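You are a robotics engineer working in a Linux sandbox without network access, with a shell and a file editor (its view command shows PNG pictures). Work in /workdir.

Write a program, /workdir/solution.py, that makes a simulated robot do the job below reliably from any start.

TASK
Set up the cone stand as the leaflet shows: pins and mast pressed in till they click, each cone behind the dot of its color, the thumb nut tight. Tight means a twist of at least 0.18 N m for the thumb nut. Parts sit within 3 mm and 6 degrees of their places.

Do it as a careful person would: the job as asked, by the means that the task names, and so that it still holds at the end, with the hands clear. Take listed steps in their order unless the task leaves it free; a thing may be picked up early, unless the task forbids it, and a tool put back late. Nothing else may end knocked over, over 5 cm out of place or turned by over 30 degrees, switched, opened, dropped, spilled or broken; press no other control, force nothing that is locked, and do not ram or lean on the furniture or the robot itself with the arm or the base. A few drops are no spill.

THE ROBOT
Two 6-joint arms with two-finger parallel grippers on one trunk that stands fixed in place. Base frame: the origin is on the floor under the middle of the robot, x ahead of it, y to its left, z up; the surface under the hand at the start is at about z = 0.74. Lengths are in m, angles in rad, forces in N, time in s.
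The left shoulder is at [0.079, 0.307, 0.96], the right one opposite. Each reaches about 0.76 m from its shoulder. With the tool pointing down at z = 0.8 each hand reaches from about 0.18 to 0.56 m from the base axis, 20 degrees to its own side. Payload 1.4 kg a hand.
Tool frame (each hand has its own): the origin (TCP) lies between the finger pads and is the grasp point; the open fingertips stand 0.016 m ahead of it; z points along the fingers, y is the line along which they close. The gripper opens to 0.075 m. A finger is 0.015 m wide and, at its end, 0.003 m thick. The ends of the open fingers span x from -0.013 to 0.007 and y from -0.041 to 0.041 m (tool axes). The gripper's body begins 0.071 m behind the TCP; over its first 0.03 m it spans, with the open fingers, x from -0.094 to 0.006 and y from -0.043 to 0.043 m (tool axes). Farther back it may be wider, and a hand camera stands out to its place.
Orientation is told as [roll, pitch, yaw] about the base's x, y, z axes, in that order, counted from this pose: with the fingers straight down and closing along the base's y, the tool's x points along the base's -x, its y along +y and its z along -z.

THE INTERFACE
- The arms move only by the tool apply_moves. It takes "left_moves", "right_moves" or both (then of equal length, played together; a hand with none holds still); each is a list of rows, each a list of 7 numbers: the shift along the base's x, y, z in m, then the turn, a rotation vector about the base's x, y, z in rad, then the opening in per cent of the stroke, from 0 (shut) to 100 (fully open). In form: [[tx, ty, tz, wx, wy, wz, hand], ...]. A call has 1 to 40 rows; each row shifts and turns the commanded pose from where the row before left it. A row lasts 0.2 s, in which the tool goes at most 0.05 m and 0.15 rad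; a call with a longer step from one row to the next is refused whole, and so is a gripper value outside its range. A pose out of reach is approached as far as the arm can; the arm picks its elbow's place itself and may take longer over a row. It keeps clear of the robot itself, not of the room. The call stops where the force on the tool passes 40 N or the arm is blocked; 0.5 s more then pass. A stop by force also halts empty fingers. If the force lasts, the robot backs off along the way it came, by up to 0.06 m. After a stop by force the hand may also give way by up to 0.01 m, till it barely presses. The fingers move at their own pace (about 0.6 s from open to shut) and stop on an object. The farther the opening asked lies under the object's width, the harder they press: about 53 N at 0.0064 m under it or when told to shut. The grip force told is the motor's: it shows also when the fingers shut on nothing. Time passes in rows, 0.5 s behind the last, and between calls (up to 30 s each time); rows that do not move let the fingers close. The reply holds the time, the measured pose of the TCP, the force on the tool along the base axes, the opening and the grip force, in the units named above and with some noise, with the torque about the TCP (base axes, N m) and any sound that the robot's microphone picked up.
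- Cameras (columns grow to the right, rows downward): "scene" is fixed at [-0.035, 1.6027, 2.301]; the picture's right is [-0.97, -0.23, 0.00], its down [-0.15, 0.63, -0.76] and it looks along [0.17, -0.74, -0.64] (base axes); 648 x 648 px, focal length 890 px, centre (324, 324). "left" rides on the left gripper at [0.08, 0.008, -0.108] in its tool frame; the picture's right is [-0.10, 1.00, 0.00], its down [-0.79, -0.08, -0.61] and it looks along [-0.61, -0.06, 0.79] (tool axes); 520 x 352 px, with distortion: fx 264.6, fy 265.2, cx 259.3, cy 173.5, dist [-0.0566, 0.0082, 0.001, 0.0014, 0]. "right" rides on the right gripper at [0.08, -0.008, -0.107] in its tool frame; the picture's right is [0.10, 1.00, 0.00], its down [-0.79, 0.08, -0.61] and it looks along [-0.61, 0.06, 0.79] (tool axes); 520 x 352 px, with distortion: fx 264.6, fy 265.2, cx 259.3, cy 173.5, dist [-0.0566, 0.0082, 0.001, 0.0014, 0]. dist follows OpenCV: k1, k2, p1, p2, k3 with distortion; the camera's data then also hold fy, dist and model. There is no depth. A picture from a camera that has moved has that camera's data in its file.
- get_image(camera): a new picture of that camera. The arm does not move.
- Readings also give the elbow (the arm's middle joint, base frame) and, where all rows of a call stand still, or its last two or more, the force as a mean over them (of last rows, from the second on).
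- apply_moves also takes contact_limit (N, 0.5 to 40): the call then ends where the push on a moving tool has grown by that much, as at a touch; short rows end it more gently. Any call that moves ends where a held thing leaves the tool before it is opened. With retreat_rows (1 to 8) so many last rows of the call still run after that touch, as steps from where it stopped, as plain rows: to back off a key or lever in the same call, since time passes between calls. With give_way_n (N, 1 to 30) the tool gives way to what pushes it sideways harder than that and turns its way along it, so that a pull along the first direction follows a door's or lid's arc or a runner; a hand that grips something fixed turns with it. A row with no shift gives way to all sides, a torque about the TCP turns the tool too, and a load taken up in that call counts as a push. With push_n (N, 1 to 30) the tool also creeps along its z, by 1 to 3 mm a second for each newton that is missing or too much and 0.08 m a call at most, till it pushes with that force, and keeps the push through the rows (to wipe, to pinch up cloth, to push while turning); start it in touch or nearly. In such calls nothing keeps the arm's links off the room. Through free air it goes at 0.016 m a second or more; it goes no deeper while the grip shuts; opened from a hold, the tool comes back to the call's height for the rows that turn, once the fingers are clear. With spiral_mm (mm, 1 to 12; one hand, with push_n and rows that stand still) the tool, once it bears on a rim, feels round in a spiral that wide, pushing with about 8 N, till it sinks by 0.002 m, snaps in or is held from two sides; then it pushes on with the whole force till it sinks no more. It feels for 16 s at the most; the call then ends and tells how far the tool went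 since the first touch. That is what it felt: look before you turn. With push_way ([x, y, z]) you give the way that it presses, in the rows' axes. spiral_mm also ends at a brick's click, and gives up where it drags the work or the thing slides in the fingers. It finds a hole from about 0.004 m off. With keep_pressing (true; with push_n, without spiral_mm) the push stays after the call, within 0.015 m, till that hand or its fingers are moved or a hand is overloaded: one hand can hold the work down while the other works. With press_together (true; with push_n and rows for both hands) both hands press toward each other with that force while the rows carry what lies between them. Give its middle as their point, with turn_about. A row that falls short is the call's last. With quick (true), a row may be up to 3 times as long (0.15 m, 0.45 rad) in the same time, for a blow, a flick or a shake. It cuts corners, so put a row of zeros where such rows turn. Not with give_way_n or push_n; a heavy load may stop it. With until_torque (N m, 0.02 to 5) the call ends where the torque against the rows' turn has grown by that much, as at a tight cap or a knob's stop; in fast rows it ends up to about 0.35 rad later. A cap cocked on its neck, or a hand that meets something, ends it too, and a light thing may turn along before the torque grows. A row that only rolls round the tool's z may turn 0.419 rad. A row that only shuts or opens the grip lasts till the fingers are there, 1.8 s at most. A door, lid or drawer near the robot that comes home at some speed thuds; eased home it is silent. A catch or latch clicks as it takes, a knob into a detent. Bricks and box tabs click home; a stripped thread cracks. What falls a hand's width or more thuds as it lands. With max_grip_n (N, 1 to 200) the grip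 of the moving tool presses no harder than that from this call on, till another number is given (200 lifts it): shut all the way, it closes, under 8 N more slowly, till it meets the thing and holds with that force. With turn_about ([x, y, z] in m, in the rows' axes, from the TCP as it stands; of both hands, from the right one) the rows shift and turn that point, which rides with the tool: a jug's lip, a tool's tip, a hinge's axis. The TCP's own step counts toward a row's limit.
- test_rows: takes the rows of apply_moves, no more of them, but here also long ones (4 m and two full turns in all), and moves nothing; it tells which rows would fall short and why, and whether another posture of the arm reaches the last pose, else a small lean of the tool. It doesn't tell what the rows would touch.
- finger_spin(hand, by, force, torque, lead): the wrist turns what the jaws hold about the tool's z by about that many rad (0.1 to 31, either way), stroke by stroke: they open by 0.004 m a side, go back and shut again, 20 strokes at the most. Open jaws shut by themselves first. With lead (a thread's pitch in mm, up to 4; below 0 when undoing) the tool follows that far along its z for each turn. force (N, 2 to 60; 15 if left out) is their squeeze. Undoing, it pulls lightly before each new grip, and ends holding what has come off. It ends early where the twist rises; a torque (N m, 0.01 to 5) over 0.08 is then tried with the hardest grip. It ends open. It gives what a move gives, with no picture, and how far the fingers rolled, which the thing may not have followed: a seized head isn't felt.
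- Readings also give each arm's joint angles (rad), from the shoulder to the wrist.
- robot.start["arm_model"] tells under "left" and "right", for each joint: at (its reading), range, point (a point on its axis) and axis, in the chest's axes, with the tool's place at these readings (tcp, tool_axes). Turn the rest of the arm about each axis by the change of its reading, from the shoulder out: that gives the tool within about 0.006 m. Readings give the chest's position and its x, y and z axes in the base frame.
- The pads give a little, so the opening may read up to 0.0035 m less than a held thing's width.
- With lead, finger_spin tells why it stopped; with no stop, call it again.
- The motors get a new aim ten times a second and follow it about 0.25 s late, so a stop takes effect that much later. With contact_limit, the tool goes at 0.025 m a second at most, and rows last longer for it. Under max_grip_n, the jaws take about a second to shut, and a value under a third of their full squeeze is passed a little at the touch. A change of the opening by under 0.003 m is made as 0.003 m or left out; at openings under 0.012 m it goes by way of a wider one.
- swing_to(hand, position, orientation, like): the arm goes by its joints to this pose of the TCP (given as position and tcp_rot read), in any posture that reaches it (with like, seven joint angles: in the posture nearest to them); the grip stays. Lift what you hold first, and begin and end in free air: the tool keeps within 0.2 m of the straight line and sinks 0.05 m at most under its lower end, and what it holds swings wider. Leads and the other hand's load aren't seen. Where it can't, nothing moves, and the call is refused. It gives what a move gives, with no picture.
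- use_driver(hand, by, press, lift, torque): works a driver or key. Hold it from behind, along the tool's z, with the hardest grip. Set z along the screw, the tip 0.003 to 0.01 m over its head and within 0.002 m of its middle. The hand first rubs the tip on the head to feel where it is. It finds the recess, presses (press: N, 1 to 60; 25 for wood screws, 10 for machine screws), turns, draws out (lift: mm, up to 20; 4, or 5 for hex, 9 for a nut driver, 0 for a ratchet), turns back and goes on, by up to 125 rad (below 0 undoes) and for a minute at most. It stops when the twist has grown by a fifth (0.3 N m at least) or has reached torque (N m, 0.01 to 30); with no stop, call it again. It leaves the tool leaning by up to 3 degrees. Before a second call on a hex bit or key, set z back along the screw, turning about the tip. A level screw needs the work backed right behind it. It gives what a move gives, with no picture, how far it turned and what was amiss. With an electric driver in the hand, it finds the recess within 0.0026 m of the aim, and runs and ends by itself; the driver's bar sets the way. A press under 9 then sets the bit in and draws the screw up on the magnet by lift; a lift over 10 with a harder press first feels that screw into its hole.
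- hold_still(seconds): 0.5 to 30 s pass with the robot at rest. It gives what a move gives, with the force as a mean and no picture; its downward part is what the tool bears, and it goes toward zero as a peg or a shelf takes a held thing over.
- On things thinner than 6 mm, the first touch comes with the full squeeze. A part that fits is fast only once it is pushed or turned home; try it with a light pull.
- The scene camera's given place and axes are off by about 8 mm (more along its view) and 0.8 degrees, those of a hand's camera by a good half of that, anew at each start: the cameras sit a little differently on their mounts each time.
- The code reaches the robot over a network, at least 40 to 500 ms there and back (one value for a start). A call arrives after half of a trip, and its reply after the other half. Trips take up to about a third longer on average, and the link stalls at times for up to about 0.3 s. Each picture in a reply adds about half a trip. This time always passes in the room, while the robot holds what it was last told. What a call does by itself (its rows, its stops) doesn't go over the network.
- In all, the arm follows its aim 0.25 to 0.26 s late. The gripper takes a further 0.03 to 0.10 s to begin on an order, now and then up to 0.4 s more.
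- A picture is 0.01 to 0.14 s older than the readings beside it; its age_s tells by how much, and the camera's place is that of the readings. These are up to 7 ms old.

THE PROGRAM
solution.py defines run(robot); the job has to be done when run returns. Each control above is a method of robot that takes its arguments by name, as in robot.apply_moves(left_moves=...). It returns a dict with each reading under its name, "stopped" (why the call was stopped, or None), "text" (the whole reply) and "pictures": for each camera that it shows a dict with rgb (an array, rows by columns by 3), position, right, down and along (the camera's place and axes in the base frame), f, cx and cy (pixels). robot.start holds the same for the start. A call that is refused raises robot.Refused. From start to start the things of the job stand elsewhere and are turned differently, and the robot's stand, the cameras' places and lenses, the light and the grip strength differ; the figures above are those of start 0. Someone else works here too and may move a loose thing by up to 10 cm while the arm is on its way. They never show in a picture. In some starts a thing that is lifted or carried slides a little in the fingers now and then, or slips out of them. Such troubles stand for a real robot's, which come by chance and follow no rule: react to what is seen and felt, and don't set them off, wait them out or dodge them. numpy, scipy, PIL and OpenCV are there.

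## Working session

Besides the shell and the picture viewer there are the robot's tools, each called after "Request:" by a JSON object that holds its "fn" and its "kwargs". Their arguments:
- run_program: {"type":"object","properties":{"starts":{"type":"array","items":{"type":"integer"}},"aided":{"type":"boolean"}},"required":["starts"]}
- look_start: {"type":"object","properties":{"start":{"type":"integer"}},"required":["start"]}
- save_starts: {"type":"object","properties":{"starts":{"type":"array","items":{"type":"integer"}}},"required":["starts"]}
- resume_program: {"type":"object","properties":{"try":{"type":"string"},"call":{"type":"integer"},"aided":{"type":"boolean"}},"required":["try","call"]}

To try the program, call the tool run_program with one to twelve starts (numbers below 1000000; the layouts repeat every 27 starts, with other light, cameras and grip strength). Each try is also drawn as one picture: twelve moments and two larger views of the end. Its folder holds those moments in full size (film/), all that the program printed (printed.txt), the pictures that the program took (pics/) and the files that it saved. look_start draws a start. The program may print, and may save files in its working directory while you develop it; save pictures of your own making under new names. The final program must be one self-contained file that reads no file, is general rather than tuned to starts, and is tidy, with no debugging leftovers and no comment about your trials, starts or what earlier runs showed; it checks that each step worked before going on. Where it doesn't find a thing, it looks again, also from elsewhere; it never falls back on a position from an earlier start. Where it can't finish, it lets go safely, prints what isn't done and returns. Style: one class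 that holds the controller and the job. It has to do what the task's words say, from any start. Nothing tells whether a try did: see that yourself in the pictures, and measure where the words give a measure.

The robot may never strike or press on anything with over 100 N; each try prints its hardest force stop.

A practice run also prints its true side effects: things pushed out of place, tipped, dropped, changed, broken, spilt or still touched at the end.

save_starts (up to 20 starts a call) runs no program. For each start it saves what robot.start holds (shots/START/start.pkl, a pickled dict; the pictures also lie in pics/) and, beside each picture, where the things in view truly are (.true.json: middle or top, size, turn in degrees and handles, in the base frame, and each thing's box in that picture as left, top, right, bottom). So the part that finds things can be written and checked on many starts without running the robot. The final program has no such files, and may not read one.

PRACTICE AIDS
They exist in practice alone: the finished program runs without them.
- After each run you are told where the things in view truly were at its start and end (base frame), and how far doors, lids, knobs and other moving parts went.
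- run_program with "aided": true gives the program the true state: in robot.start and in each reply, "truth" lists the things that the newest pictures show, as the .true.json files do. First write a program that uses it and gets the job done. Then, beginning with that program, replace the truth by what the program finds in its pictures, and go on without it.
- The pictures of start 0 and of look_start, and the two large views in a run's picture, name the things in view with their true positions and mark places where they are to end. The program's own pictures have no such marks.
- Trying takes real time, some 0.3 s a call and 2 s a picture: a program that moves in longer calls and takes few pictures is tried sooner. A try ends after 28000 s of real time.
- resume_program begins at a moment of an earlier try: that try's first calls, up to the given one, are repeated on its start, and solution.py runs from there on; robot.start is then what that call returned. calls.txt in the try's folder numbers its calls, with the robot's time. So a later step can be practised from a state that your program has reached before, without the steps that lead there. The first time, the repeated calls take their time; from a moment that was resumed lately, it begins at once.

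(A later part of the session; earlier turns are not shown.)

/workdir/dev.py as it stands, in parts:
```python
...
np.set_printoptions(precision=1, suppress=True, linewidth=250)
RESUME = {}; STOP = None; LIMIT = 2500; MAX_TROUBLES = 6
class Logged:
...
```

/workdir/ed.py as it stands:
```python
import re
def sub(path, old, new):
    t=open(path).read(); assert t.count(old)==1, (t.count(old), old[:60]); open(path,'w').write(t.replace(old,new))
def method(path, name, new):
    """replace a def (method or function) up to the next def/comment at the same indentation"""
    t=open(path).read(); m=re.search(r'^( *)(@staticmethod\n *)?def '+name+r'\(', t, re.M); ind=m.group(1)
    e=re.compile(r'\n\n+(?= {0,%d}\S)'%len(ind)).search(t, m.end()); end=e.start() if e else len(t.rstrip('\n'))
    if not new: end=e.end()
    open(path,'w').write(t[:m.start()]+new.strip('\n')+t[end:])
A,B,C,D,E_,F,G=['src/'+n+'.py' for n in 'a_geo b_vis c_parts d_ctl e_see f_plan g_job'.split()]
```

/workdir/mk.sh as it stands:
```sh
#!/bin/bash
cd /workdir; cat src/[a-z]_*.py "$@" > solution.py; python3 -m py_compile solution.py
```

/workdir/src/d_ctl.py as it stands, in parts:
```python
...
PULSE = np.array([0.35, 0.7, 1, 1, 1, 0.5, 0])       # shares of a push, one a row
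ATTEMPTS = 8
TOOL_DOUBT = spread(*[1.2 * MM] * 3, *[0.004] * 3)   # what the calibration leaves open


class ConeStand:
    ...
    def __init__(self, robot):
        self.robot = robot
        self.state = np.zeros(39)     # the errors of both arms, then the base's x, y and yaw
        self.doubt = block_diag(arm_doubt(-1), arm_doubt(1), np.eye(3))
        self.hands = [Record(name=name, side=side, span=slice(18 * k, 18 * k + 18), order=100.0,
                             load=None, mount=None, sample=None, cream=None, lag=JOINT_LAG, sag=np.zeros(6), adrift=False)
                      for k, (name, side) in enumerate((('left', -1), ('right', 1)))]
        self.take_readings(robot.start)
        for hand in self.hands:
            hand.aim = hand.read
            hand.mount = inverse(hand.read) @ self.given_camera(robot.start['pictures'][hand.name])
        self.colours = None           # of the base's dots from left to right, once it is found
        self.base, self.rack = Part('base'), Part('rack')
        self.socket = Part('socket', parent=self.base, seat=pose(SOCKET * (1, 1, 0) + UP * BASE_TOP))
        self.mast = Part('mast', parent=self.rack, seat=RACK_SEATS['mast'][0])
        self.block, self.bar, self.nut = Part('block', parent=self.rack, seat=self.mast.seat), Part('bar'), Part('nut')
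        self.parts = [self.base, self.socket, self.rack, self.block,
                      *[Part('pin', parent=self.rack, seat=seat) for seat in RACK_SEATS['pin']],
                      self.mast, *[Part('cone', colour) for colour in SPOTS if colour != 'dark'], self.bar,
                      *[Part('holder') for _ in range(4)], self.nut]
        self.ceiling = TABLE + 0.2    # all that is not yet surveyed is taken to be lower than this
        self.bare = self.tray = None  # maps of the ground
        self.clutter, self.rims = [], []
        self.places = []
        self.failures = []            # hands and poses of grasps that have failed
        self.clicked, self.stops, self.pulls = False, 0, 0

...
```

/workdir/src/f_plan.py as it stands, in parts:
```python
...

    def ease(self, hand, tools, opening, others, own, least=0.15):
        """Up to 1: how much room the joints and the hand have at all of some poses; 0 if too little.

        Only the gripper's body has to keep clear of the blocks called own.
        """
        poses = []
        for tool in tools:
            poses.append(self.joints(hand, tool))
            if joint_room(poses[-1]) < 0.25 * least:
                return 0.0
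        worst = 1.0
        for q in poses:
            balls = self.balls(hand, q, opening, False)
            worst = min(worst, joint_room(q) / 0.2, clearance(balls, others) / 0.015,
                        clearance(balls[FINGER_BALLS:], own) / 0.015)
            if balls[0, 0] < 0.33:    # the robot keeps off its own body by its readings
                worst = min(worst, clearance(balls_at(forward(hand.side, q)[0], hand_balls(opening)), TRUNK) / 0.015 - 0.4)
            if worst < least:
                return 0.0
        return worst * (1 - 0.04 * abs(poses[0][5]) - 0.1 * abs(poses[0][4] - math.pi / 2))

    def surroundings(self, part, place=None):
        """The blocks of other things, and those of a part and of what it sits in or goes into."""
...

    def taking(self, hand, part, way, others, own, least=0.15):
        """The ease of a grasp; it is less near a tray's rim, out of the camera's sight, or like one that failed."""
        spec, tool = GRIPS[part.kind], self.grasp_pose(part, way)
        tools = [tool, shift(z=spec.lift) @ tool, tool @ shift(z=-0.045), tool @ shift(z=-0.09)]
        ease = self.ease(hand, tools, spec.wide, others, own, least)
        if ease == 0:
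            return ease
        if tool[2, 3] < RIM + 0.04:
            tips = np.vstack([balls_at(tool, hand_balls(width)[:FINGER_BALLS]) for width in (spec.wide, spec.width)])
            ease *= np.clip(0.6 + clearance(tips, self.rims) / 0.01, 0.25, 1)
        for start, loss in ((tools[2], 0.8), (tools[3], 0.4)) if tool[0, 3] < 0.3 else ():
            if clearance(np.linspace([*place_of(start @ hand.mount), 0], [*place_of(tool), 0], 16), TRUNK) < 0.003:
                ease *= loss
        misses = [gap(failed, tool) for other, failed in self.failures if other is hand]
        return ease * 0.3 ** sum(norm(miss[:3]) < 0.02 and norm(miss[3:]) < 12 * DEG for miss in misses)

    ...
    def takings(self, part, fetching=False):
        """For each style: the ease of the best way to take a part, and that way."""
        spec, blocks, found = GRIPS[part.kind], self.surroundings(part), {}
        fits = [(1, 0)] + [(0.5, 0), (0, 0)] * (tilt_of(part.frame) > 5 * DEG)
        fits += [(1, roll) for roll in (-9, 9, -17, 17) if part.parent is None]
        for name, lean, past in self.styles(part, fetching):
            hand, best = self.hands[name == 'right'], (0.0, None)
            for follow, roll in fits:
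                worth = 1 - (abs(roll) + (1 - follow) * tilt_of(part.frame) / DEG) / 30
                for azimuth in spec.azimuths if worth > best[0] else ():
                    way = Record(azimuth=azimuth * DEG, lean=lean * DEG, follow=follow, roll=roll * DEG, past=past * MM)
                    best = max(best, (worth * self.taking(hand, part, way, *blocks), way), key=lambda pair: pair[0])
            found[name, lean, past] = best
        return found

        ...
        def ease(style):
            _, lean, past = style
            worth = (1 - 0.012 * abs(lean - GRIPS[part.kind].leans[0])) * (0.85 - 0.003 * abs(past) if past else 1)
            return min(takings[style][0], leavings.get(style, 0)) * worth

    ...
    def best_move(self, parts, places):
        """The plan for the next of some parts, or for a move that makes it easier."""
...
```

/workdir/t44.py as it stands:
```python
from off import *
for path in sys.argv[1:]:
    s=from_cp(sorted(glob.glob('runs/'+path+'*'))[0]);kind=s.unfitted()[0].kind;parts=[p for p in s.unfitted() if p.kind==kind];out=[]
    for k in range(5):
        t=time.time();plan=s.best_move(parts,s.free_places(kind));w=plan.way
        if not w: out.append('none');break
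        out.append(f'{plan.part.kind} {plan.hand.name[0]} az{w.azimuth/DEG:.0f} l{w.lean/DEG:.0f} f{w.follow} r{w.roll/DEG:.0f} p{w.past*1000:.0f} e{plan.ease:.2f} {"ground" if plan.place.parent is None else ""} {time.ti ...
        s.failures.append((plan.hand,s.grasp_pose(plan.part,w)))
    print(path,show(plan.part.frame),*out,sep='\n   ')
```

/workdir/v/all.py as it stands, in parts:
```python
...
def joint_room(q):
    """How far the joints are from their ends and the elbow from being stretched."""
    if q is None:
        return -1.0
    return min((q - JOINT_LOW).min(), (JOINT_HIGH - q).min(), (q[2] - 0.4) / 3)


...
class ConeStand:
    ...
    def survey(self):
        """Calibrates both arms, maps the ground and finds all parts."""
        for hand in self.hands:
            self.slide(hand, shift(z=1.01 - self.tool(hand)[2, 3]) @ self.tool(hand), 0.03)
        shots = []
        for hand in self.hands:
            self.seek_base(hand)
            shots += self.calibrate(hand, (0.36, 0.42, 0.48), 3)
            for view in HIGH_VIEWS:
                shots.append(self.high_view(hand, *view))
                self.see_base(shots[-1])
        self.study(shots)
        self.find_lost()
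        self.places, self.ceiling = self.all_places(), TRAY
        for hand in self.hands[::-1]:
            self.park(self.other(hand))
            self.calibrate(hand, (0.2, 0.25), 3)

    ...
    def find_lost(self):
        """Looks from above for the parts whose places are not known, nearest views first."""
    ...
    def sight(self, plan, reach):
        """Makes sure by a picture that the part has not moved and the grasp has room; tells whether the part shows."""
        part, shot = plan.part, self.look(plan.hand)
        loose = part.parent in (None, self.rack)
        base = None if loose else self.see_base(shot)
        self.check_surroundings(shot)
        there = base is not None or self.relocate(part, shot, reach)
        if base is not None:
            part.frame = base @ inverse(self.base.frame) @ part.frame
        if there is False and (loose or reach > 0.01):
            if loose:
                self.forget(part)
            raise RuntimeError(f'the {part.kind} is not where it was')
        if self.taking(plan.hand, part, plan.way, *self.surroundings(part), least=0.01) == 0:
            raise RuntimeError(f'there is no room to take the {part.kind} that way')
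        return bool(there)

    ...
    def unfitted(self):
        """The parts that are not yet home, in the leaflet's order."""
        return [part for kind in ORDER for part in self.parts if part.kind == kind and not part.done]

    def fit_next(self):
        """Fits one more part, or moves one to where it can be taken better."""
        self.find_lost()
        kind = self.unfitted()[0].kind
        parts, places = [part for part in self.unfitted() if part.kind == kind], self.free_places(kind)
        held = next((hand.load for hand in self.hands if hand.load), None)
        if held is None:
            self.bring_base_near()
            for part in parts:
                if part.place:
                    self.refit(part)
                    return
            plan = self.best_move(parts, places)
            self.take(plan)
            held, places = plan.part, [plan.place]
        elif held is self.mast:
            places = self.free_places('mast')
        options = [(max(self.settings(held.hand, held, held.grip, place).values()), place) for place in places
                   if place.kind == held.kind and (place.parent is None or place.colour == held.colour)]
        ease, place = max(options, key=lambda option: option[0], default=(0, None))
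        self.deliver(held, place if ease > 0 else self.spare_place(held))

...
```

View /workdir/v/a.png

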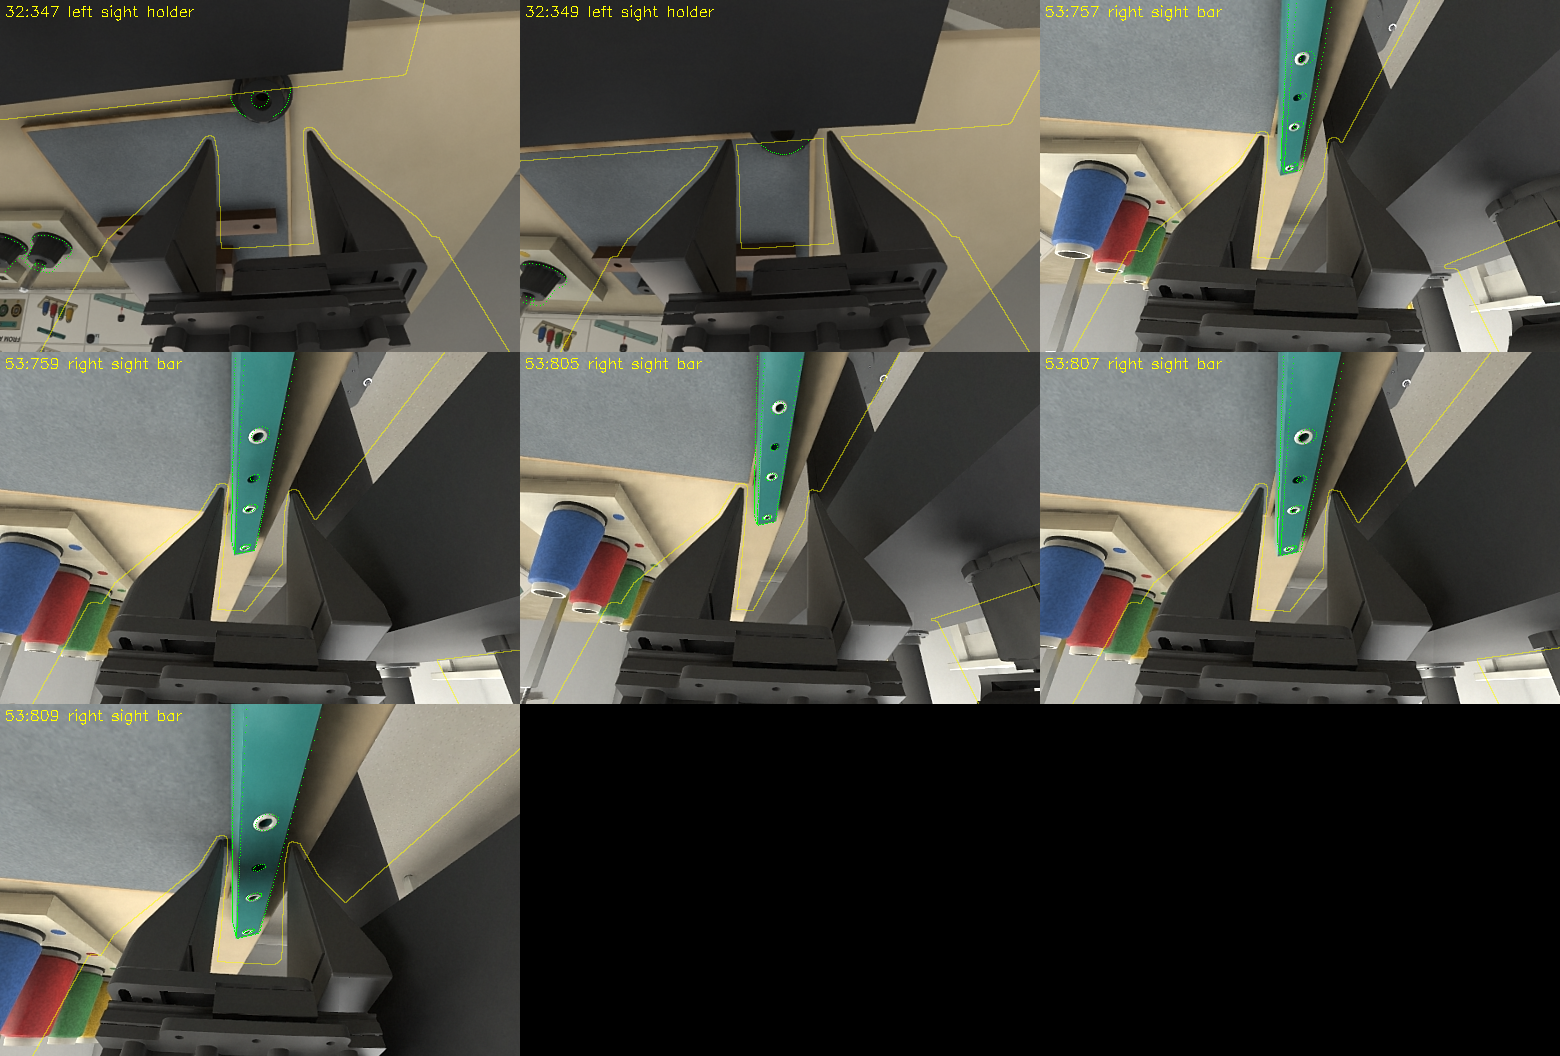

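```bash
cd /workdir && cat > e15.py <<'EOF'
from ed import *
sub(F,"TRUNK) / 0.015 - 0.4)","TRUNK) / 0.015 - 0.33)")
sub(F,"fits += [(1, roll) for roll in (-9, 9, -17, 17) if part.parent is None]","fits += [(1, roll) for roll in (-9, 9, -17, 17) + (-24, 24) * fetching if part.parent is None]")
sub(F,"def ease(self, hand, tools, opening, others, own, least=0.15):","def ease(self, hand, tools, opening, others, own):")
sub(F,"if joint_room(poses[-1]) < 0.25 * least:","if joint_room(poses[-1]) < 0.25 * self.least:")
sub(F,"            if worst < least:","            if worst < self.least:")
sub(F,"def taking(self, hand, part, way, others, own, least=0.15):","def taking(self, hand, part, way, others, own):")
sub(F,"ease = self.ease(hand, tools, spec.wide, others, own, least)","ease = self.ease(hand, tools, spec.wide, others, own)")
sub(G,"if self.taking(plan.hand, part, plan.way, *self.surroundings(part), least=0.01) == 0:","""least, self.least = self.least, 0.01
        ease, self.least = self.taking(plan.hand, part, plan.way, *self.surroundings(part)), least
        if ease == 0:""")
EOF
cat > e15.py <<'EOF'
from ed import *
sub(F,"TRUNK) / 0.015 - 0.4)","TRUNK) / 0.015 - 0.33)")
sub(F,"fits += [(1, roll) for roll in (-9, 9, -17, 17) if part.parent is None]","fits += [(1, roll) for roll in (-9, 9, -17, 17) + (-24, 24) * fetching if part.parent is None]")
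sub(F,"def ease(self, hand, tools, opening, others, own, least=0.15):","def ease(self, hand, tools, opening, others, own, least=None):")
sub(F,"        poses = []\n        for tool in tools:","        poses, least = [], least or self.least\n        for tool in tools:")
sub(F,"def taking(self, hand, part, way, others, own, least=0.15):","def taking(self, hand, part, way, others, own, least=None):")
sub(G,"*self.surroundings(part), least=0.01) == 0:","*self.surroundings(part), BARELY) == 0:")
sub(D,"        self.places = []\n","        self.places = []\n        self.least = ROOMY            # the least ease that a plan has to have\n")
sub(D,"ATTEMPTS = 8\n","ATTEMPTS = 8\nROOMY, BARELY = 0.15, 0.01    # eases that are asked for as a rule, and as a last resort\n")
sub(G,'''            plan = self.best_move(parts, places)
''','''            plan = self.best_move(parts, places)
            if plan.ease == 0:
                self.least = BARELY
                plan = self.best_move(parts, places)
''')
sub(G,'''        self.find_lost()
        kind = self.unfitted()[0].kind
''','''        self.find_lost()
        kind, self.least = self.unfitted()[0].kind, ROOMY
''')
sub('dev.py',"LIMIT = 2500; MAX_TROUBLES = 6","LIMIT = 2800; MAX_TROUBLES = 10")
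EOF
python3 e15.py; python3 t44.py 030_start53/cp_14; python3 t4.py "[2,5,9,10,23,26]" 1; ./mk.sh dev.py
```

```text
030_start53/cp_14
   [ 212.5 -275.2  743.9] yaw 6.8 tilt 11.8
   bar r az90 l15 f1 r24 p0 e0.08 ground 2s
   bar r az90 l30 f1 r24 p0 e0.06 ground 2s
   bar r az90 l20 f1 r24 p-45 e0.06 ground 2s
   bar r az90 l5 f1 r24 p-45 e0.05 ground 2s
   bar r az90 l5 f1 r24 p-90 e0.05 ground 2s
2 0.417,0.08 P l25:10 l25:10 l25:10 l25:10 H r20:9 l12:10 l12:10 l12:10 C r42:7 r30:8 r23:9 r15:9 M l18:10 B l30:8 N l20:10 17s
5 0.410,-0.03 P l25:9 l25:10 l25:10 l25:10 H l35:7 l12:10 l12:10 l3:1 C r23:9 r15:10 r15:10 r15:10 M l31:8 B r30:7 N l32:8 37s
9 0.428,-0.02 P l25:9 l25:10 l25:10 l25:10 H l41:6 l12:9 l12:10 r12:10 C r30:8 r15:10 r15:10 r15:9 M l31:8 B r35:6 N l32:8 26s
10 0.409,0.01 P l25:10 l25:10 l25:10 l25:10 H l12:10 l12:10 r3r:6 l12:10 C r30:8 r15:9 r15:10 r15:10 M l25:9 B l35:6 N l26:9 27s
23 0.518,0.01 pull socket l35:10 0.395 P l25:10 l25:10 l25:10 l25:10 H l12:10 l12:10 l35:7 l12r:3 C r30:8 r15:10 r15:10 r15:10 M l31:8 B r30:7 N l26:9 34s
26 0.403,-0.02 P l25:10 l25:10 l25:10 l25:10 H l3:9 r12:10 l12:10 >r54p-9:1 l20:9 C r23:9 r15:10 r15:10 r15:9 M l31:8 B >r5rp90:1 l35:7 N l32:8 38s
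```

Request:
{"fn": "run_program", "kwargs": {"starts": [58,59,80,29,34,36,37,38,39,41,43,44], "aided": true}}

```text
start 58: the program ran to its end; ended at 1485 s after 760 calls; force stops 0; side effects: none; picture: runs/031_start58/film.png
truly, at the start (base frame, m): cone stand base middle [0.404, 0.06, 0.762], turned -88.0 degrees; cone holder middle [0.225, 0.417, 0.762], turned 111.0 degrees; yellow thread cone middle [0.485, -0.32, 0.791], turned -89.0 degrees; cone holder middle [0.263, 0.011, 0.755], turned -118.0 degrees; green thread cone middle [0.394, -0.166, 0.791], turned 23.0 degrees; cone holder middle [0.21, 0.331, 0.759], turned -92.0 degrees; red thread cone middle [0.385, -0.312, 0.791], turned -89.0 degrees; cone holder middle [0.289, 0.602, 0.755], turned -48.0 degrees; blue thread cone middle [0.476, -0.186, 0.791], turned 6.0 degrees; thread guide bar middle [0.293, -0.321, 0.756], turned 98.0 degrees; spool pin middle [0.386, 0.475, 0.793], turned -90.0 degrees; spool pin middle [0.386, 0.415, 0.793], turned -90.0 degrees; spool pin middle [0.386, 0.355, 0.793], turned -90.0 degrees; spool pin middle [0.386, 0.295, 0.793], turned -90.0 degrees; square mast middle [0.466, 0.415, 0.843], turned -90.0 degrees; thumb nut middle [0.461, 0.315, 0.755], turned -90.0 degrees
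truly, at the end (base frame, m): cone stand base middle [0.404, 0.06, 0.762], turned -88.0 degrees; yellow thread cone middle [0.384, 0.166, 0.807], turned -17.0 degrees; green thread cone middle [0.387, 0.097, 0.807], turned 71.0 degrees; red thread cone middle [0.388, 0.022, 0.807], turned -10.0 degrees; cone holder middle [0.384, 0.168, 0.776], turned -109.0 degrees; blue thread cone middle [0.393, -0.048, 0.807], turned 71.0 degrees; thread guide bar middle [0.447, 0.062, 0.931], turned -88.0 degrees; square mast middle [0.447, 0.062, 0.856], turned -90.0 degrees; thumb nut middle [0.447, 0.062, 0.947], turned -132.0 degrees; cone stand pin parts board middle [0.366, 0.385, 0.759], turned -90.0 degrees; cone stand thread parts board middle [0.399, -0.252, 0.744], turned -89.0 degrees; doll quilt middle [0.591, -0.482, 0.759], its own corners [[0.567, -0.525, 0.741], [0.502, -0.471, 0.741], [0.722, -0.483, 0.741], [0.674, -0.597, 0.741]], 26% lying open
Trouble: there is no room to take the holder that way.
Trouble: the cone has been moved.
The cone stand is set up.

start 59: the program ran to its end; ended at 1868 s after 848 calls; force stops 0; side effects: none; picture: runs/031_start59/film.png
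truly, at the start (base frame, m): cone stand base middle [0.417, -0.027, 0.762], turned -93.0 degrees; cone holder middle [0.285, 0.28, 0.763], turned 42.0 degrees; yellow thread cone middle [0.436, -0.424, 0.791], turned -92.0 degrees; cone holder middle [0.277, 0.204, 0.763], turned -177.0 degrees; green thread cone middle [0.35, -0.277, 0.791], turned -92.0 degrees; cone holder middle [0.218, 0.396, 0.76], turned -2.0 degrees; red thread cone middle [0.336, -0.411, 0.791], turned -92.0 degrees; cone holder middle [0.63, 0.249, 0.755], turned -13.0 degrees; blue thread cone middle [0.462, -0.247, 0.791], turned -156.0 degrees; thread guide bar middle [0.238, -0.242, 0.756], turned -91.0 degrees; spool pin middle [0.386, 0.375, 0.793], turned -90.0 degrees; spool pin middle [0.386, 0.315, 0.793], turned -90.0 degrees; spool pin middle [0.386, 0.255, 0.793], turned -90.0 degrees; spool pin middle [0.386, 0.195, 0.793], turned -90.0 degrees; square mast middle [0.466, 0.315, 0.843], turned -90.0 degrees; thumb nut middle [0.451, 0.202, 0.755], turned 149.0 degrees
truly, at the end (base frame, m): cone stand base middle [0.417, -0.027, 0.762], turned -93.0 degrees; cone holder middle [0.403, 0.01, 0.776], turned 49.0 degrees; yellow thread cone middle [0.408, 0.083, 0.807], turned -33.0 degrees; cone holder middle [0.407, 0.082, 0.776], turned -117.0 degrees; green thread cone middle [0.404, 0.009, 0.807], turned -29.0 degrees; red thread cone middle [0.399, -0.063, 0.807], turned -5.0 degrees; blue thread cone middle [0.396, -0.135, 0.807], turned -94.0 degrees; thread guide bar middle [0.46, -0.029, 0.931], turned -88.0 degrees; square mast middle [0.46, -0.029, 0.856], turned -91.0 degrees; thumb nut middle [0.46, -0.029, 0.947], turned 104.0 degrees; cone stand thread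 parts board middle [0.353, -0.352, 0.744], turned -92.0 degrees; cone stand pin parts board middle [0.366, 0.285, 0.759], turned -90.0 degrees
Trouble: the left arm was stopped (out of reach).
Trouble: the stand does not show where it was.
Trouble: the stand does not show where it was.
Trouble: the stand does not show where it was.
Trouble: the stand does not show where it was.
Trouble: the stand does not show where it was.
The cone stand is set up.

start 80: the program ran to its end; ended at 1340 s after 760 calls; force stops 0; side effects: none; picture: runs/031_start80/film.png
truly, at the start (base frame, m): cone stand base middle [0.416, -0.029, 0.762], turned -86.0 degrees; cone holder middle [0.244, 0.189, 0.763], turned 82.0 degrees; yellow thread cone middle [0.438, -0.412, 0.791], turned -91.0 degrees; cone holder middle [0.223, 0.291, 0.761], turned 114.0 degrees; green thread cone middle [0.34, -0.258, 0.791], turned 18.0 degrees; cone holder middle [0.276, -0.098, 0.755], turned 79.0 degrees; red thread cone middle [0.339, -0.4, 0.791], turned -91.0 degrees; cone holder middle [0.266, -0.009, 0.755], turned 145.0 degrees; blue thread cone middle [0.447, -0.243, 0.791], turned -116.0 degrees; thread guide bar middle [0.215, -0.273, 0.755], turned -84.0 degrees; spool pin middle [0.383, 0.385, 0.793], turned -87.0 degrees; spool pin middle [0.386, 0.325, 0.793], turned -87.0 degrees; spool pin middle [0.39, 0.265, 0.793], turned -87.0 degrees; spool pin middle [0.393, 0.205, 0.793], turned -87.0 degrees; square mast middle [0.466, 0.33, 0.843], turned -87.0 degrees; thumb nut middle [0.467, 0.23, 0.755], turned -87.0 degrees
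truly, at the end (base frame, m): cone stand base middle [0.381, -0.084, 0.762], turned -7.0 degrees; cone holder middle [0.343, -0.096, 0.776], turned -133.0 degrees; yellow thread cone middle [0.273, -0.087, 0.807], turned 54.0 degrees; cone holder middle [0.415, -0.104, 0.776], turned 154.0 degrees; green thread cone middle [0.343, -0.097, 0.807], turned 164.0 degrees; cone holder middle [0.487, -0.112, 0.776], turned 166.0 degrees; red thread cone middle [0.414, -0.105, 0.807], turned 77.0 degrees; cone holder middle [0.273, -0.087, 0.776], turned -90.0 degrees; blue thread cone middle [0.487, -0.112, 0.807], turned 25.0 degrees; thread guide bar middle [0.387, -0.041, 0.931], turned -8.0 degrees; spool pin middle [0.344, -0.095, 0.79], turned -66.0 degrees; square mast middle [0.387, -0.041, 0.856], turned -95.0 degrees; thumb nut middle [0.387, -0.041, 0.952], turned -137.0 degrees; cone stand thread parts board middle [0.357, -0.354, 0.744], turned -93.0 degrees; cone stand pin parts board middle [0.368, 0.294, 0.759], turned -87.0 degrees
Trouble: the bar does not show in the fingers.
Trouble: the bar does not show in the fingers.
Trouble: the bar does not show in the fingers.
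Trouble: the nut has been moved.
The cone stand is set up.

start 29: the program ran to its end; ended at 1908 s after 1130 calls; force stops 0; side effects: none; picture: runs/031_start29/film.png
truly, at the start (base frame, m): cone stand base middle [0.432, 0.064, 0.762], turned -84.0 degrees; cone holder middle [0.332, 0.592, 0.755], turned 135.0 degrees; yellow thread cone middle [0.521, -0.329, 0.791], turned -73.0 degrees; cone holder middle [0.467, 0.538, 0.76], turned -71.0 degrees; green thread cone middle [0.411, -0.17, 0.791], turned -90.0 degrees; cone holder middle [0.286, 0.162, 0.755], turned -144.0 degrees; red thread cone middle [0.401, -0.305, 0.791], turned -90.0 degrees; cone holder middle [0.375, 0.323, 0.763], turned -14.0 degrees; blue thread cone middle [0.489, -0.147, 0.791], turned -118.0 degrees; thread guide bar middle [0.275, -0.132, 0.755], turned -81.0 degrees; spool pin middle [0.436, 0.475, 0.793], turned -90.0 degrees; spool pin middle [0.436, 0.415, 0.793], turned -90.0 degrees; spool pin middle [0.436, 0.355, 0.793], turned -90.0 degrees; spool pin middle [0.436, 0.295, 0.793], turned -90.0 degrees; square mast middle [0.516, 0.415, 0.843], turned -90.0 degrees; thumb nut middle [0.511, 0.315, 0.755], turned -90.0 degrees
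truly, at the end (base frame, m): cone stand base middle [0.428, 0.027, 0.762], turned -8.0 degrees; cone holder middle [0.319, 0.026, 0.776], turned 143.0 degrees; yellow thread cone middle [0.319, 0.027, 0.807], turned 49.0 degrees; cone holder middle [0.39, 0.017, 0.776], turned -172.0 degrees; green thread cone middle [0.39, 0.018, 0.807], turned 36.0 degrees; cone holder middle [0.532, -0.002, 0.776], turned -105.0 degrees; red thread cone middle [0.462, 0.009, 0.807], turned 41.0 degrees; cone holder middle [0.461, 0.007, 0.776], turned 35.0 degrees; blue thread cone middle [0.533, -0.001, 0.807], turned 11.0 degrees; thread guide bar middle [0.433, 0.07, 0.931], turned -6.0 degrees; square mast middle [0.433, 0.07, 0.856], turned -8.0 degrees; thumb nut middle [0.433, 0.07, 0.951], turned 56.0 degrees; cone stand pin parts board middle [0.416, 0.385, 0.759], turned -90.0 degrees; cone stand thread parts board middle [0.419, -0.269, 0.744], turned -91.0 degrees
Trouble: 0-dimensional array given. Array must be at least two-dimensional.
Trouble: 0-dimensional array given. Array must be at least two-dimensional.
Trouble: the holder has been moved.
Trouble: the fingers did not close on the holder.
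Trouble: the fingers did not close on the holder.
Trouble: the nut has not stayed in its place.
Trouble: the left camera does not find the base.
Trouble: the left camera does not find the base.
Trouble: the left camera does not find the base.
Trouble: the left camera does not find the base.
Trouble: the left camera does not find the base.
Trouble: the left camera does not find the base.
Trouble: the left camera does not find the base.
Giving up: a step keeps failing.
Not fitted: nut

start 34: the program ran to its end; ended at 1609 s after 767 calls; force stops 0; side effects: none; picture: runs/031_start34/film.png
truly, at the start (base frame, m): cone stand base middle [0.456, -0.13, 0.762], turned -90.0 degrees; cone holder middle [0.325, 0.361, 0.755], turned -109.0 degrees; yellow thread cone middle [0.482, -0.488, 0.791], turned -174.0 degrees; cone holder middle [0.481, 0.42, 0.755], turned 42.0 degrees; green thread cone middle [0.421, -0.363, 0.791], turned -95.0 degrees; cone holder middle [0.303, -0.203, 0.755], turned -109.0 degrees; red thread cone middle [0.4, -0.497, 0.791], turned -95.0 degrees; cone holder middle [0.293, 0.061, 0.763], turned 45.0 degrees; blue thread cone middle [0.514, -0.339, 0.791], turned -38.0 degrees; thread guide bar middle [0.309, -0.442, 0.756], turned 83.0 degrees; spool pin middle [0.436, 0.275, 0.793], turned -90.0 degrees; spool pin middle [0.436, 0.215, 0.793], turned -90.0 degrees; spool pin middle [0.436, 0.155, 0.793], turned -90.0 degrees; spool pin middle [0.436, 0.095, 0.793], turned -90.0 degrees; square mast middle [0.516, 0.215, 0.843], turned -90.0 degrees; thumb nut middle [0.501, 0.124, 0.755], turned -172.0 degrees
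truly, at the end (base frame, m): cone stand base middle [0.356, -0.132, 0.762], turned -89.0 degrees; yellow thread cone middle [0.339, -0.025, 0.807], turned -102.0 degrees; red thread cone middle [0.341, -0.168, 0.807], turned 13.0 degrees; cone holder middle [0.341, -0.168, 0.776], turned 19.0 degrees; blue thread cone middle [0.34, -0.241, 0.807], turned -78.0 degrees; thread guide bar middle [0.399, -0.132, 0.931], turned -89.0 degrees; square mast middle [0.399, -0.131, 0.856], turned -179.0 degrees; thumb nut middle [0.399, -0.131, 0.947], turned 128.0 degrees; cone stand thread parts board middle [0.42, -0.438, 0.744], turned -95.0 degrees; cone stand pin parts board middle [0.416, 0.185, 0.759], turned -90.0 degrees
The cone stand is set up.

start 36: the program ran to its end; ended at 1864 s after 1120 calls; force stops 0; side effects: none; picture: runs/031_start36/film.png
truly, at the start (base frame, m): cone stand base middle [0.436, -0.027, 0.762], turned -96.0 degrees; cone holder middle [0.313, 0.497, 0.755], turned 125.0 degrees; yellow thread cone middle [0.529, -0.417, 0.791], turned -71.0 degrees; cone holder middle [0.286, 0.293, 0.763], turned -169.0 degrees; green thread cone middle [0.414, -0.251, 0.791], turned -105.0 degrees; cone holder middle [0.287, 0.088, 0.755], turned -126.0 degrees; red thread cone middle [0.419, -0.404, 0.791], turned -85.0 degrees; cone holder middle [0.686, 0.305, 0.755], turned 139.0 degrees; blue thread cone middle [0.513, -0.284, 0.791], turned -85.0 degrees; thread guide bar middle [0.323, -0.437, 0.756], turned 87.0 degrees; spool pin middle [0.436, 0.375, 0.793], turned -90.0 degrees; spool pin middle [0.436, 0.255, 0.793], turned -90.0 degrees; spool pin middle [0.436, 0.195, 0.793], turned -90.0 degrees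; square mast middle [0.516, 0.315, 0.843], turned -90.0 degrees; thumb nut middle [0.524, 0.213, 0.755], turned -26.0 degrees; cone stand pin parts board middle [0.416, 0.285, 0.759], turned -90.0 degrees
truly, at the end (base frame, m): cone stand base middle [0.378, -0.041, 0.762], turned -23.0 degrees; cone holder middle [0.272, -0.015, 0.776], turned 154.0 degrees; yellow thread cone middle [0.272, -0.016, 0.807], turned 62.0 degrees; cone holder middle [0.405, -0.07, 0.776], turned -93.0 degrees; green thread cone middle [0.339, -0.043, 0.807], turned 39.0 degrees; cone holder middle [0.472, -0.098, 0.776], turned -108.0 degrees; red thread cone middle [0.405, -0.071, 0.807], turned 65.0 degrees; cone holder middle [0.339, -0.042, 0.776], turned 180.0 degrees; blue thread cone middle [0.472, -0.099, 0.807], turned 52.0 degrees; thread guide bar middle [0.395, -0.001, 0.931], turned -24.0 degrees; square mast middle [0.395, -0.001, 0.856], turned -22.0 degrees; thumb nut middle [0.395, -0.001, 0.952], turned 147.0 degrees; cone stand thread parts board middle [0.434, -0.355, 0.744], turned -84.0 degrees; cone stand pin parts board middle [0.416, 0.285, 0.759], turned -90.0 degrees
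Trouble: the bar has left the fingers.
Trouble: the nut has not stayed in its place.
Trouble: the left camera does not find the base.
Trouble: the left camera does not find the base.
Trouble: the left camera does not find the base.
Trouble: the left camera does not find the base.
Trouble: the left camera does not find the base.
Trouble: the left camera does not find the base.
Trouble: the left camera does not find the base.
Giving up: a step keeps failing.
Not fitted: nut

start 37: the program ran to its end; ended at 1371 s after 771 calls; force stops 0; side effects: none; picture: runs/031_start37/film.png
truly, at the start (base frame, m): cone stand base middle [0.414, 0.006, 0.762], turned -89.0 degrees; cone holder middle [0.236, 0.521, 0.755], turned 116.0 degrees; yellow thread cone middle [0.454, -0.372, 0.791], turned -91.0 degrees; cone holder middle [0.23, 0.077, 0.755], turned 36.0 degrees; green thread cone middle [0.348, -0.215, 0.791], turned 114.0 degrees; cone holder middle [0.281, 0.219, 0.763], turned -179.0 degrees; red thread cone middle [0.354, -0.359, 0.791], turned -91.0 degrees; cone holder middle [0.358, 0.541, 0.755], turned 16.0 degrees; blue thread cone middle [0.479, -0.205, 0.791], turned 26.0 degrees; thread guide bar middle [0.234, -0.098, 0.753], turned 106.0 degrees; spool pin middle [0.402, 0.416, 0.793], turned -89.0 degrees; spool pin middle [0.403, 0.356, 0.793], turned -89.0 degrees; spool pin middle [0.404, 0.296, 0.793], turned -89.0 degrees; spool pin middle [0.405, 0.236, 0.793], turned -89.0 degrees; square mast middle [0.483, 0.358, 0.843], turned -89.0 degrees; thumb nut middle [0.48, 0.258, 0.755], turned -89.0 degrees
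truly, at the end (base frame, m): cone stand base middle [0.414, 0.006, 0.762], turned -88.0 degrees; yellow thread cone middle [0.395, 0.112, 0.807], turned -37.0 degrees; green thread cone middle [0.398, 0.04, 0.807], turned 180.0 degrees; cone holder middle [0.397, 0.041, 0.776], turned 153.0 degrees; red thread cone middle [0.4, -0.032, 0.807], turned -16.0 degrees; cone holder middle [0.395, 0.113, 0.776], turned -49.0 degrees; blue thread cone middle [0.401, -0.103, 0.807], turned 86.0 degrees; thread guide bar middle [0.456, 0.007, 0.931], turned 92.0 degrees; square mast middle [0.457, 0.007, 0.856], turned -179.0 degrees; thumb nut middle [0.457, 0.007, 0.947], turned -130.0 degrees; cone stand thread parts board middle [0.37, -0.3, 0.744], turned -91.0 degrees; cone stand pin parts board middle [0.384, 0.325, 0.759], turned -89.0 degrees
Trouble: the holder has been moved.
The cone stand is set up.

start 38: the program ran to its end; ended at 1365 s after 809 calls; force stops 0; side effects: none; picture: runs/031_start38/film.png
truly, at the start (base frame, m): cone stand base middle [0.385, -0.03, 0.762], turned -91.0 degrees; cone holder middle [0.349, 0.479, 0.755], turned 66.0 degrees; yellow thread cone middle [0.464, -0.429, 0.791], turned -113.0 degrees; cone holder middle [0.208, 0.267, 0.759], turned 36.0 degrees; green thread cone middle [0.355, -0.286, 0.791], turned 151.0 degrees; cone holder middle [0.242, -0.005, 0.755], turned 132.0 degrees; red thread cone middle [0.351, -0.405, 0.791], turned -90.0 degrees; cone holder middle [0.324, 0.321, 0.763], turned 85.0 degrees; blue thread cone middle [0.456, -0.295, 0.791], turned -90.0 degrees; thread guide bar middle [0.266, -0.345, 0.756], turned -90.0 degrees; spool pin middle [0.386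, 0.375, 0.793], turned -90.0 degrees; spool pin middle [0.386, 0.315, 0.793], turned -90.0 degrees; spool pin middle [0.386, 0.255, 0.793], turned -90.0 degrees; spool pin middle [0.386, 0.195, 0.793], turned -90.0 degrees; square mast middle [0.466, 0.315, 0.843], turned -90.0 degrees; thumb nut middle [0.47, 0.224, 0.755], turned -40.0 degrees
truly, at the end (base frame, m): cone stand base middle [0.376, -0.064, 0.762], turned -29.0 degrees; cone holder middle [0.274, -0.026, 0.776], turned 64.0 degrees; yellow thread cone middle [0.274, -0.024, 0.807], turned 7.0 degrees; green thread cone middle [0.337, -0.06, 0.807], turned -75.0 degrees; cone holder middle [0.336, -0.06, 0.776], turned -119.0 degrees; red thread cone middle [0.4, -0.095, 0.807], turned 62.0 degrees; cone holder middle [0.399, -0.095, 0.776], turned 115.0 degrees; blue thread cone middle [0.463, -0.129, 0.807], turned 39.0 degrees; thread guide bar middle [0.396, -0.027, 0.931], turned 147.0 degrees; square mast middle [0.396, -0.027, 0.856], turned -119.0 degrees; thumb nut middle [0.396, -0.027, 0.952], turned 39.0 degrees; cone stand thread parts board middle [0.368, -0.364, 0.744], turned -90.0 degrees; cone stand pin parts board middle [0.366, 0.285, 0.759], turned -90.0 degrees
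Trouble: the right arm was stopped (out of reach).
Trouble: there is no room to take the holder that way.
Trouble: the right arm was stopped (out of reach).
Trouble: the nut has left the fingers.
Trouble: the left camera does not find the base.
Trouble: the left camera does not find the base.
Trouble: the left camera does not find the base.
Trouble: the left camera does not find the base.
Trouble: the left camera does not find the base.
Trouble: the left camera does not find the base.
Trouble: the left camera does not find the base.
Giving up: a step keeps failing.
Not fitted: nut

start 39: the program ran to its end; ended at 1810 s after 887 calls; force stops 0; side effects: none; picture: runs/031_start39/film.png
truly, at the start (base frame, m): cone stand base middle [0.496, 0.02, 0.762], turned -86.0 degrees; cone holder middle [0.518, 0.553, 0.755], turned -132.0 degrees; yellow thread cone middle [0.561, -0.362, 0.791], turned -89.0 degrees; cone holder middle [0.353, 0.477, 0.76], turned 46.0 degrees; green thread cone middle [0.469, -0.218, 0.791], turned -89.0 degrees; cone holder middle [0.35, 0.08, 0.755], turned -163.0 degrees; red thread cone middle [0.461, -0.354, 0.791], turned -89.0 degrees; cone holder middle [0.592, 0.429, 0.763], turned 11.0 degrees; blue thread cone middle [0.575, -0.222, 0.791], turned -92.0 degrees; thread guide bar middle [0.306, -0.376, 0.748], turned -91.0 degrees; spool pin middle [0.495, 0.416, 0.793], turned -89.0 degrees; spool pin middle [0.496, 0.356, 0.793], turned -89.0 degrees; spool pin middle [0.496, 0.296, 0.793], turned -89.0 degrees; spool pin middle [0.497, 0.236, 0.793], turned -89.0 degrees; square mast middle [0.576, 0.357, 0.843], turned -89.0 degrees; thumb nut middle [0.572, 0.257, 0.755], turned -89.0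 degrees
truly, at the end (base frame, m): cone stand base middle [0.407, 0.023, 0.762], turned -86.0 degrees; cone holder middle [0.389, 0.058, 0.776], turned 160.0 degrees; yellow thread cone middle [0.384, 0.13, 0.807], turned -32.0 degrees; cone holder middle [0.393, -0.014, 0.776], turned -36.0 degrees; green thread cone middle [0.39, 0.057, 0.807], turned -22.0 degrees; cone holder middle [0.384, 0.129, 0.776], turned 167.0 degrees; red thread cone middle [0.393, -0.015, 0.807], turned -12.0 degrees; cone holder middle [0.399, -0.087, 0.776], turned 33.0 degrees; blue thread cone middle [0.4, -0.088, 0.807], turned -39.0 degrees; thread guide bar middle [0.45, 0.026, 0.931], turned 98.0 degrees; spool pin middle [0.383, 0.129, 0.79], turned -131.0 degrees; square mast middle [0.45, 0.026, 0.856], turned -85.0 degrees; thumb nut middle [0.45, 0.026, 0.947], turned -108.0 degrees; cone stand pin parts board middle [0.476, 0.326, 0.759], turned -89.0 degrees; cone stand thread parts board middle [0.475, -0.293, 0.744], turned -89.0 degrees; leaflet middle [0.754, 0.047, 0.873], turned -85.0 degrees
Trouble: the cone has been moved.
Trouble: the bar has left the fingers.
Trouble: the nut has left the fingers.
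Trouble: the nut has left the fingers.
Trouble: the nut has left the fingers.
Trouble: the nut has left the fingers.
Trouble: the nut does not go home.
Trouble: the nut does not go home.
Trouble: the nut does not go home.

start 41: the program ran to its end; ended at 1750 s after 902 calls; force stops 0; side effects: none; picture: runs/031_start41/film.png
truly, at the start (base frame, m): cone stand base middle [0.557, -0.089, 0.762], turned -87.0 degrees; cone holder middle [0.435, 0.278, 0.763], turned -113.0 degrees; yellow thread cone middle [0.622, -0.458, 0.791], turned 79.0 degrees; cone holder middle [0.411, 0.058, 0.755], turned 44.0 degrees; green thread cone middle [0.526, -0.326, 0.791], turned -89.0 degrees; cone holder middle [0.491, 0.462, 0.755], turned 84.0 degrees; red thread cone middle [0.52, -0.461, 0.791], turned -89.0 degrees; cone holder middle [0.392, -0.111, 0.755], turned -146.0 degrees; blue thread cone middle [0.62, -0.301, 0.791], turned 125.0 degrees; thread guide bar middle [0.379, -0.337, 0.753], turned -76.0 degrees; spool pin middle [0.536, 0.325, 0.793], turned -90.0 degrees; spool pin middle [0.536, 0.265, 0.793], turned -90.0 degrees; spool pin middle [0.536, 0.205, 0.793], turned -90.0 degrees; spool pin middle [0.536, 0.145, 0.793], turned -90.0 degrees; square mast middle [0.616, 0.265, 0.843], turned -90.0 degrees; thumb nut middle [0.595, 0.17, 0.755], turned -30.0 degrees
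truly, at the end (base frame, m): cone stand base middle [0.389, -0.091, 0.762], turned -87.0 degrees; yellow thread cone middle [0.369, 0.016, 0.807], turned 142.0 degrees; green thread cone middle [0.372, -0.057, 0.807], turned -14.0 degrees; cone holder middle [0.369, 0.016, 0.776], turned 12.0 degrees; red thread cone middle [0.376, -0.128, 0.807], turned 2.0 degrees; blue thread cone middle [0.379, -0.201, 0.807], turned 177.0 degrees; thread guide bar middle [0.432, -0.089, 0.931], turned 92.0 degrees; square mast middle [0.432, -0.089, 0.856], turned -178.0 degrees; thumb nut middle [0.432, -0.089, 0.947], turned -77.0 degrees; cone stand thread parts board middle [0.533, -0.401, 0.744], turned -89.0 degrees
The cone stand is set up.

start 43: the program ran to its end; ended at 1432 s after 794 calls; force stops 0; side effects: none; picture: runs/031_start43/film.png
truly, at the start (base frame, m): cone stand base middle [0.43, 0.013, 0.762], turned -90.0 degrees; cone holder middle [0.563, 0.183, 0.759], turned -173.0 degrees; yellow thread cone middle [0.514, -0.371, 0.791], turned -94.0 degrees; cone holder middle [0.358, 0.519, 0.755], turned -176.0 degrees; green thread cone middle [0.435, -0.22, 0.791], turned -94.0 degrees; cone holder middle [0.234, 0.082, 0.755], turned 148.0 degrees; red thread cone middle [0.415, -0.354, 0.791], turned -94.0 degrees; cone holder middle [0.62, 0.406, 0.755], turned -4.0 degrees; blue thread cone middle [0.524, -0.267, 0.791], turned 31.0 degrees; thread guide bar middle [0.261, -0.172, 0.748], turned -90.0 degrees; spool pin middle [0.436, 0.425, 0.793], turned -90.0 degrees; spool pin middle [0.436, 0.365, 0.793], turned -90.0 degrees; spool pin middle [0.436, 0.305, 0.793], turned -90.0 degrees; spool pin middle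 [0.436, 0.245, 0.793], turned -90.0 degrees; square mast middle [0.516, 0.365, 0.843], turned -90.0 degrees; thumb nut middle [0.511, 0.265, 0.755], turned -90.0 degrees
truly, at the end (base frame, m): cone stand base middle [0.42, -0.037, 0.762], turned 8.0 degrees; cone holder middle [0.528, -0.038, 0.776], turned -106.0 degrees; yellow thread cone middle [0.317, -0.069, 0.807], turned 64.0 degrees; cone holder middle [0.315, -0.069, 0.776], turned -136.0 degrees; green thread cone middle [0.386, -0.06, 0.807], turned 65.0 degrees; cone holder middle [0.386, -0.059, 0.776], turned -49.0 degrees; red thread cone middle [0.457, -0.047, 0.807], turned 88.0 degrees; cone holder middle [0.457, -0.048, 0.776], turned 62.0 degrees; blue thread cone middle [0.527, -0.038, 0.807], turned -156.0 degrees; thread guide bar middle [0.414, 0.006, 0.931], turned 7.0 degrees; square mast middle [0.414, 0.006, 0.856], turned 7.0 degrees; thumb nut middle [0.414, 0.006, 0.952], turned -69.0 degrees; cone stand pin parts board middle [0.416, 0.335, 0.759], turned -90.0 degrees; cone stand thread parts board middle [0.438, -0.335, 0.744], turned -90.0 degrees
Trouble: the nut has been moved.
Trouble: the nut has not stayed in its place.
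Trouble: the left camera does not find the base.
Trouble: the left camera does not find the base.
Trouble: the left camera does not find the base.
Trouble: the left camera does not find the base.
Trouble: the left camera does not find the base.
Trouble: the left camera does not find the base.
Giving up: a step keeps failing.
Not fitted: nut

start 44: the program ran to its end; ended at 1566 s after 855 calls; force stops 1, the hardest at 40 N; side effects: none; picture: runs/031_start44/film.png
truly, at the start (base frame, m): cone stand base middle [0.488, -0.086, 0.762], turned -93.0 degrees; cone holder middle [0.348, 0.031, 0.755], turned 130.0 degrees; yellow thread cone middle [0.533, -0.433, 0.791], turned -61.0 degrees; cone holder middle [0.306, 0.195, 0.755], turned 64.0 degrees; green thread cone middle [0.442, -0.298, 0.791], turned 48.0 degrees; cone holder middle [0.416, 0.256, 0.763], turned 76.0 degrees; red thread cone middle [0.439, -0.454, 0.791], turned -90.0 degrees; cone holder middle [0.541, 0.389, 0.76], turned -175.0 degrees; blue thread cone middle [0.537, -0.32, 0.791], turned -79.0 degrees; thread guide bar middle [0.339, -0.229, 0.754], turned 82.0 degrees; spool pin middle [0.505, 0.327, 0.793], turned -91.0 degrees; spool pin middle [0.504, 0.267, 0.793], turned -91.0 degrees; spool pin middle [0.502, 0.207, 0.793], turned -91.0 degrees; spool pin middle [0.501, 0.147, 0.793], turned -91.0 degrees; square mast middle [0.584, 0.266, 0.843], turned -91.0 degrees; thumb nut middle [0.577, 0.166, 0.755], turned -91.0 degrees
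truly, at the end (base frame, m): cone stand base middle [0.39, -0.09, 0.762], turned -93.0 degrees; yellow thread cone middle [0.381, 0.019, 0.807], turned 5.0 degrees; cone holder middle [0.368, -0.197, 0.776], turned 13.0 degrees; green thread cone middle [0.377, -0.054, 0.807], turned 118.0 degrees; red thread cone middle [0.373, -0.126, 0.807], turned 12.0 degrees; blue thread cone middle [0.367, -0.197, 0.807], turned -17.0 degrees; thread guide bar middle [0.433, -0.092, 0.931], turned 88.0 degrees; square mast middle [0.433, -0.092, 0.856], turned 177.0 degrees; thumb nut middle [0.433, -0.092, 0.947], turned -133.0 degrees; cone stand thread parts board middle [0.455, -0.394, 0.744], turned -90.0 degrees; cone stand pin parts board middle [0.483, 0.238, 0.759], turned -91.0 degrees
Trouble: the bar has left the fingers.
Trouble: the cone has left the fingers.
Trouble: the right arm was stopped (stopped in row 12 (right hand): the held thing left the tool; the commanded pose is now the measured one).
Trouble: the cone has left the fingers.
The cone stand is set up.
```

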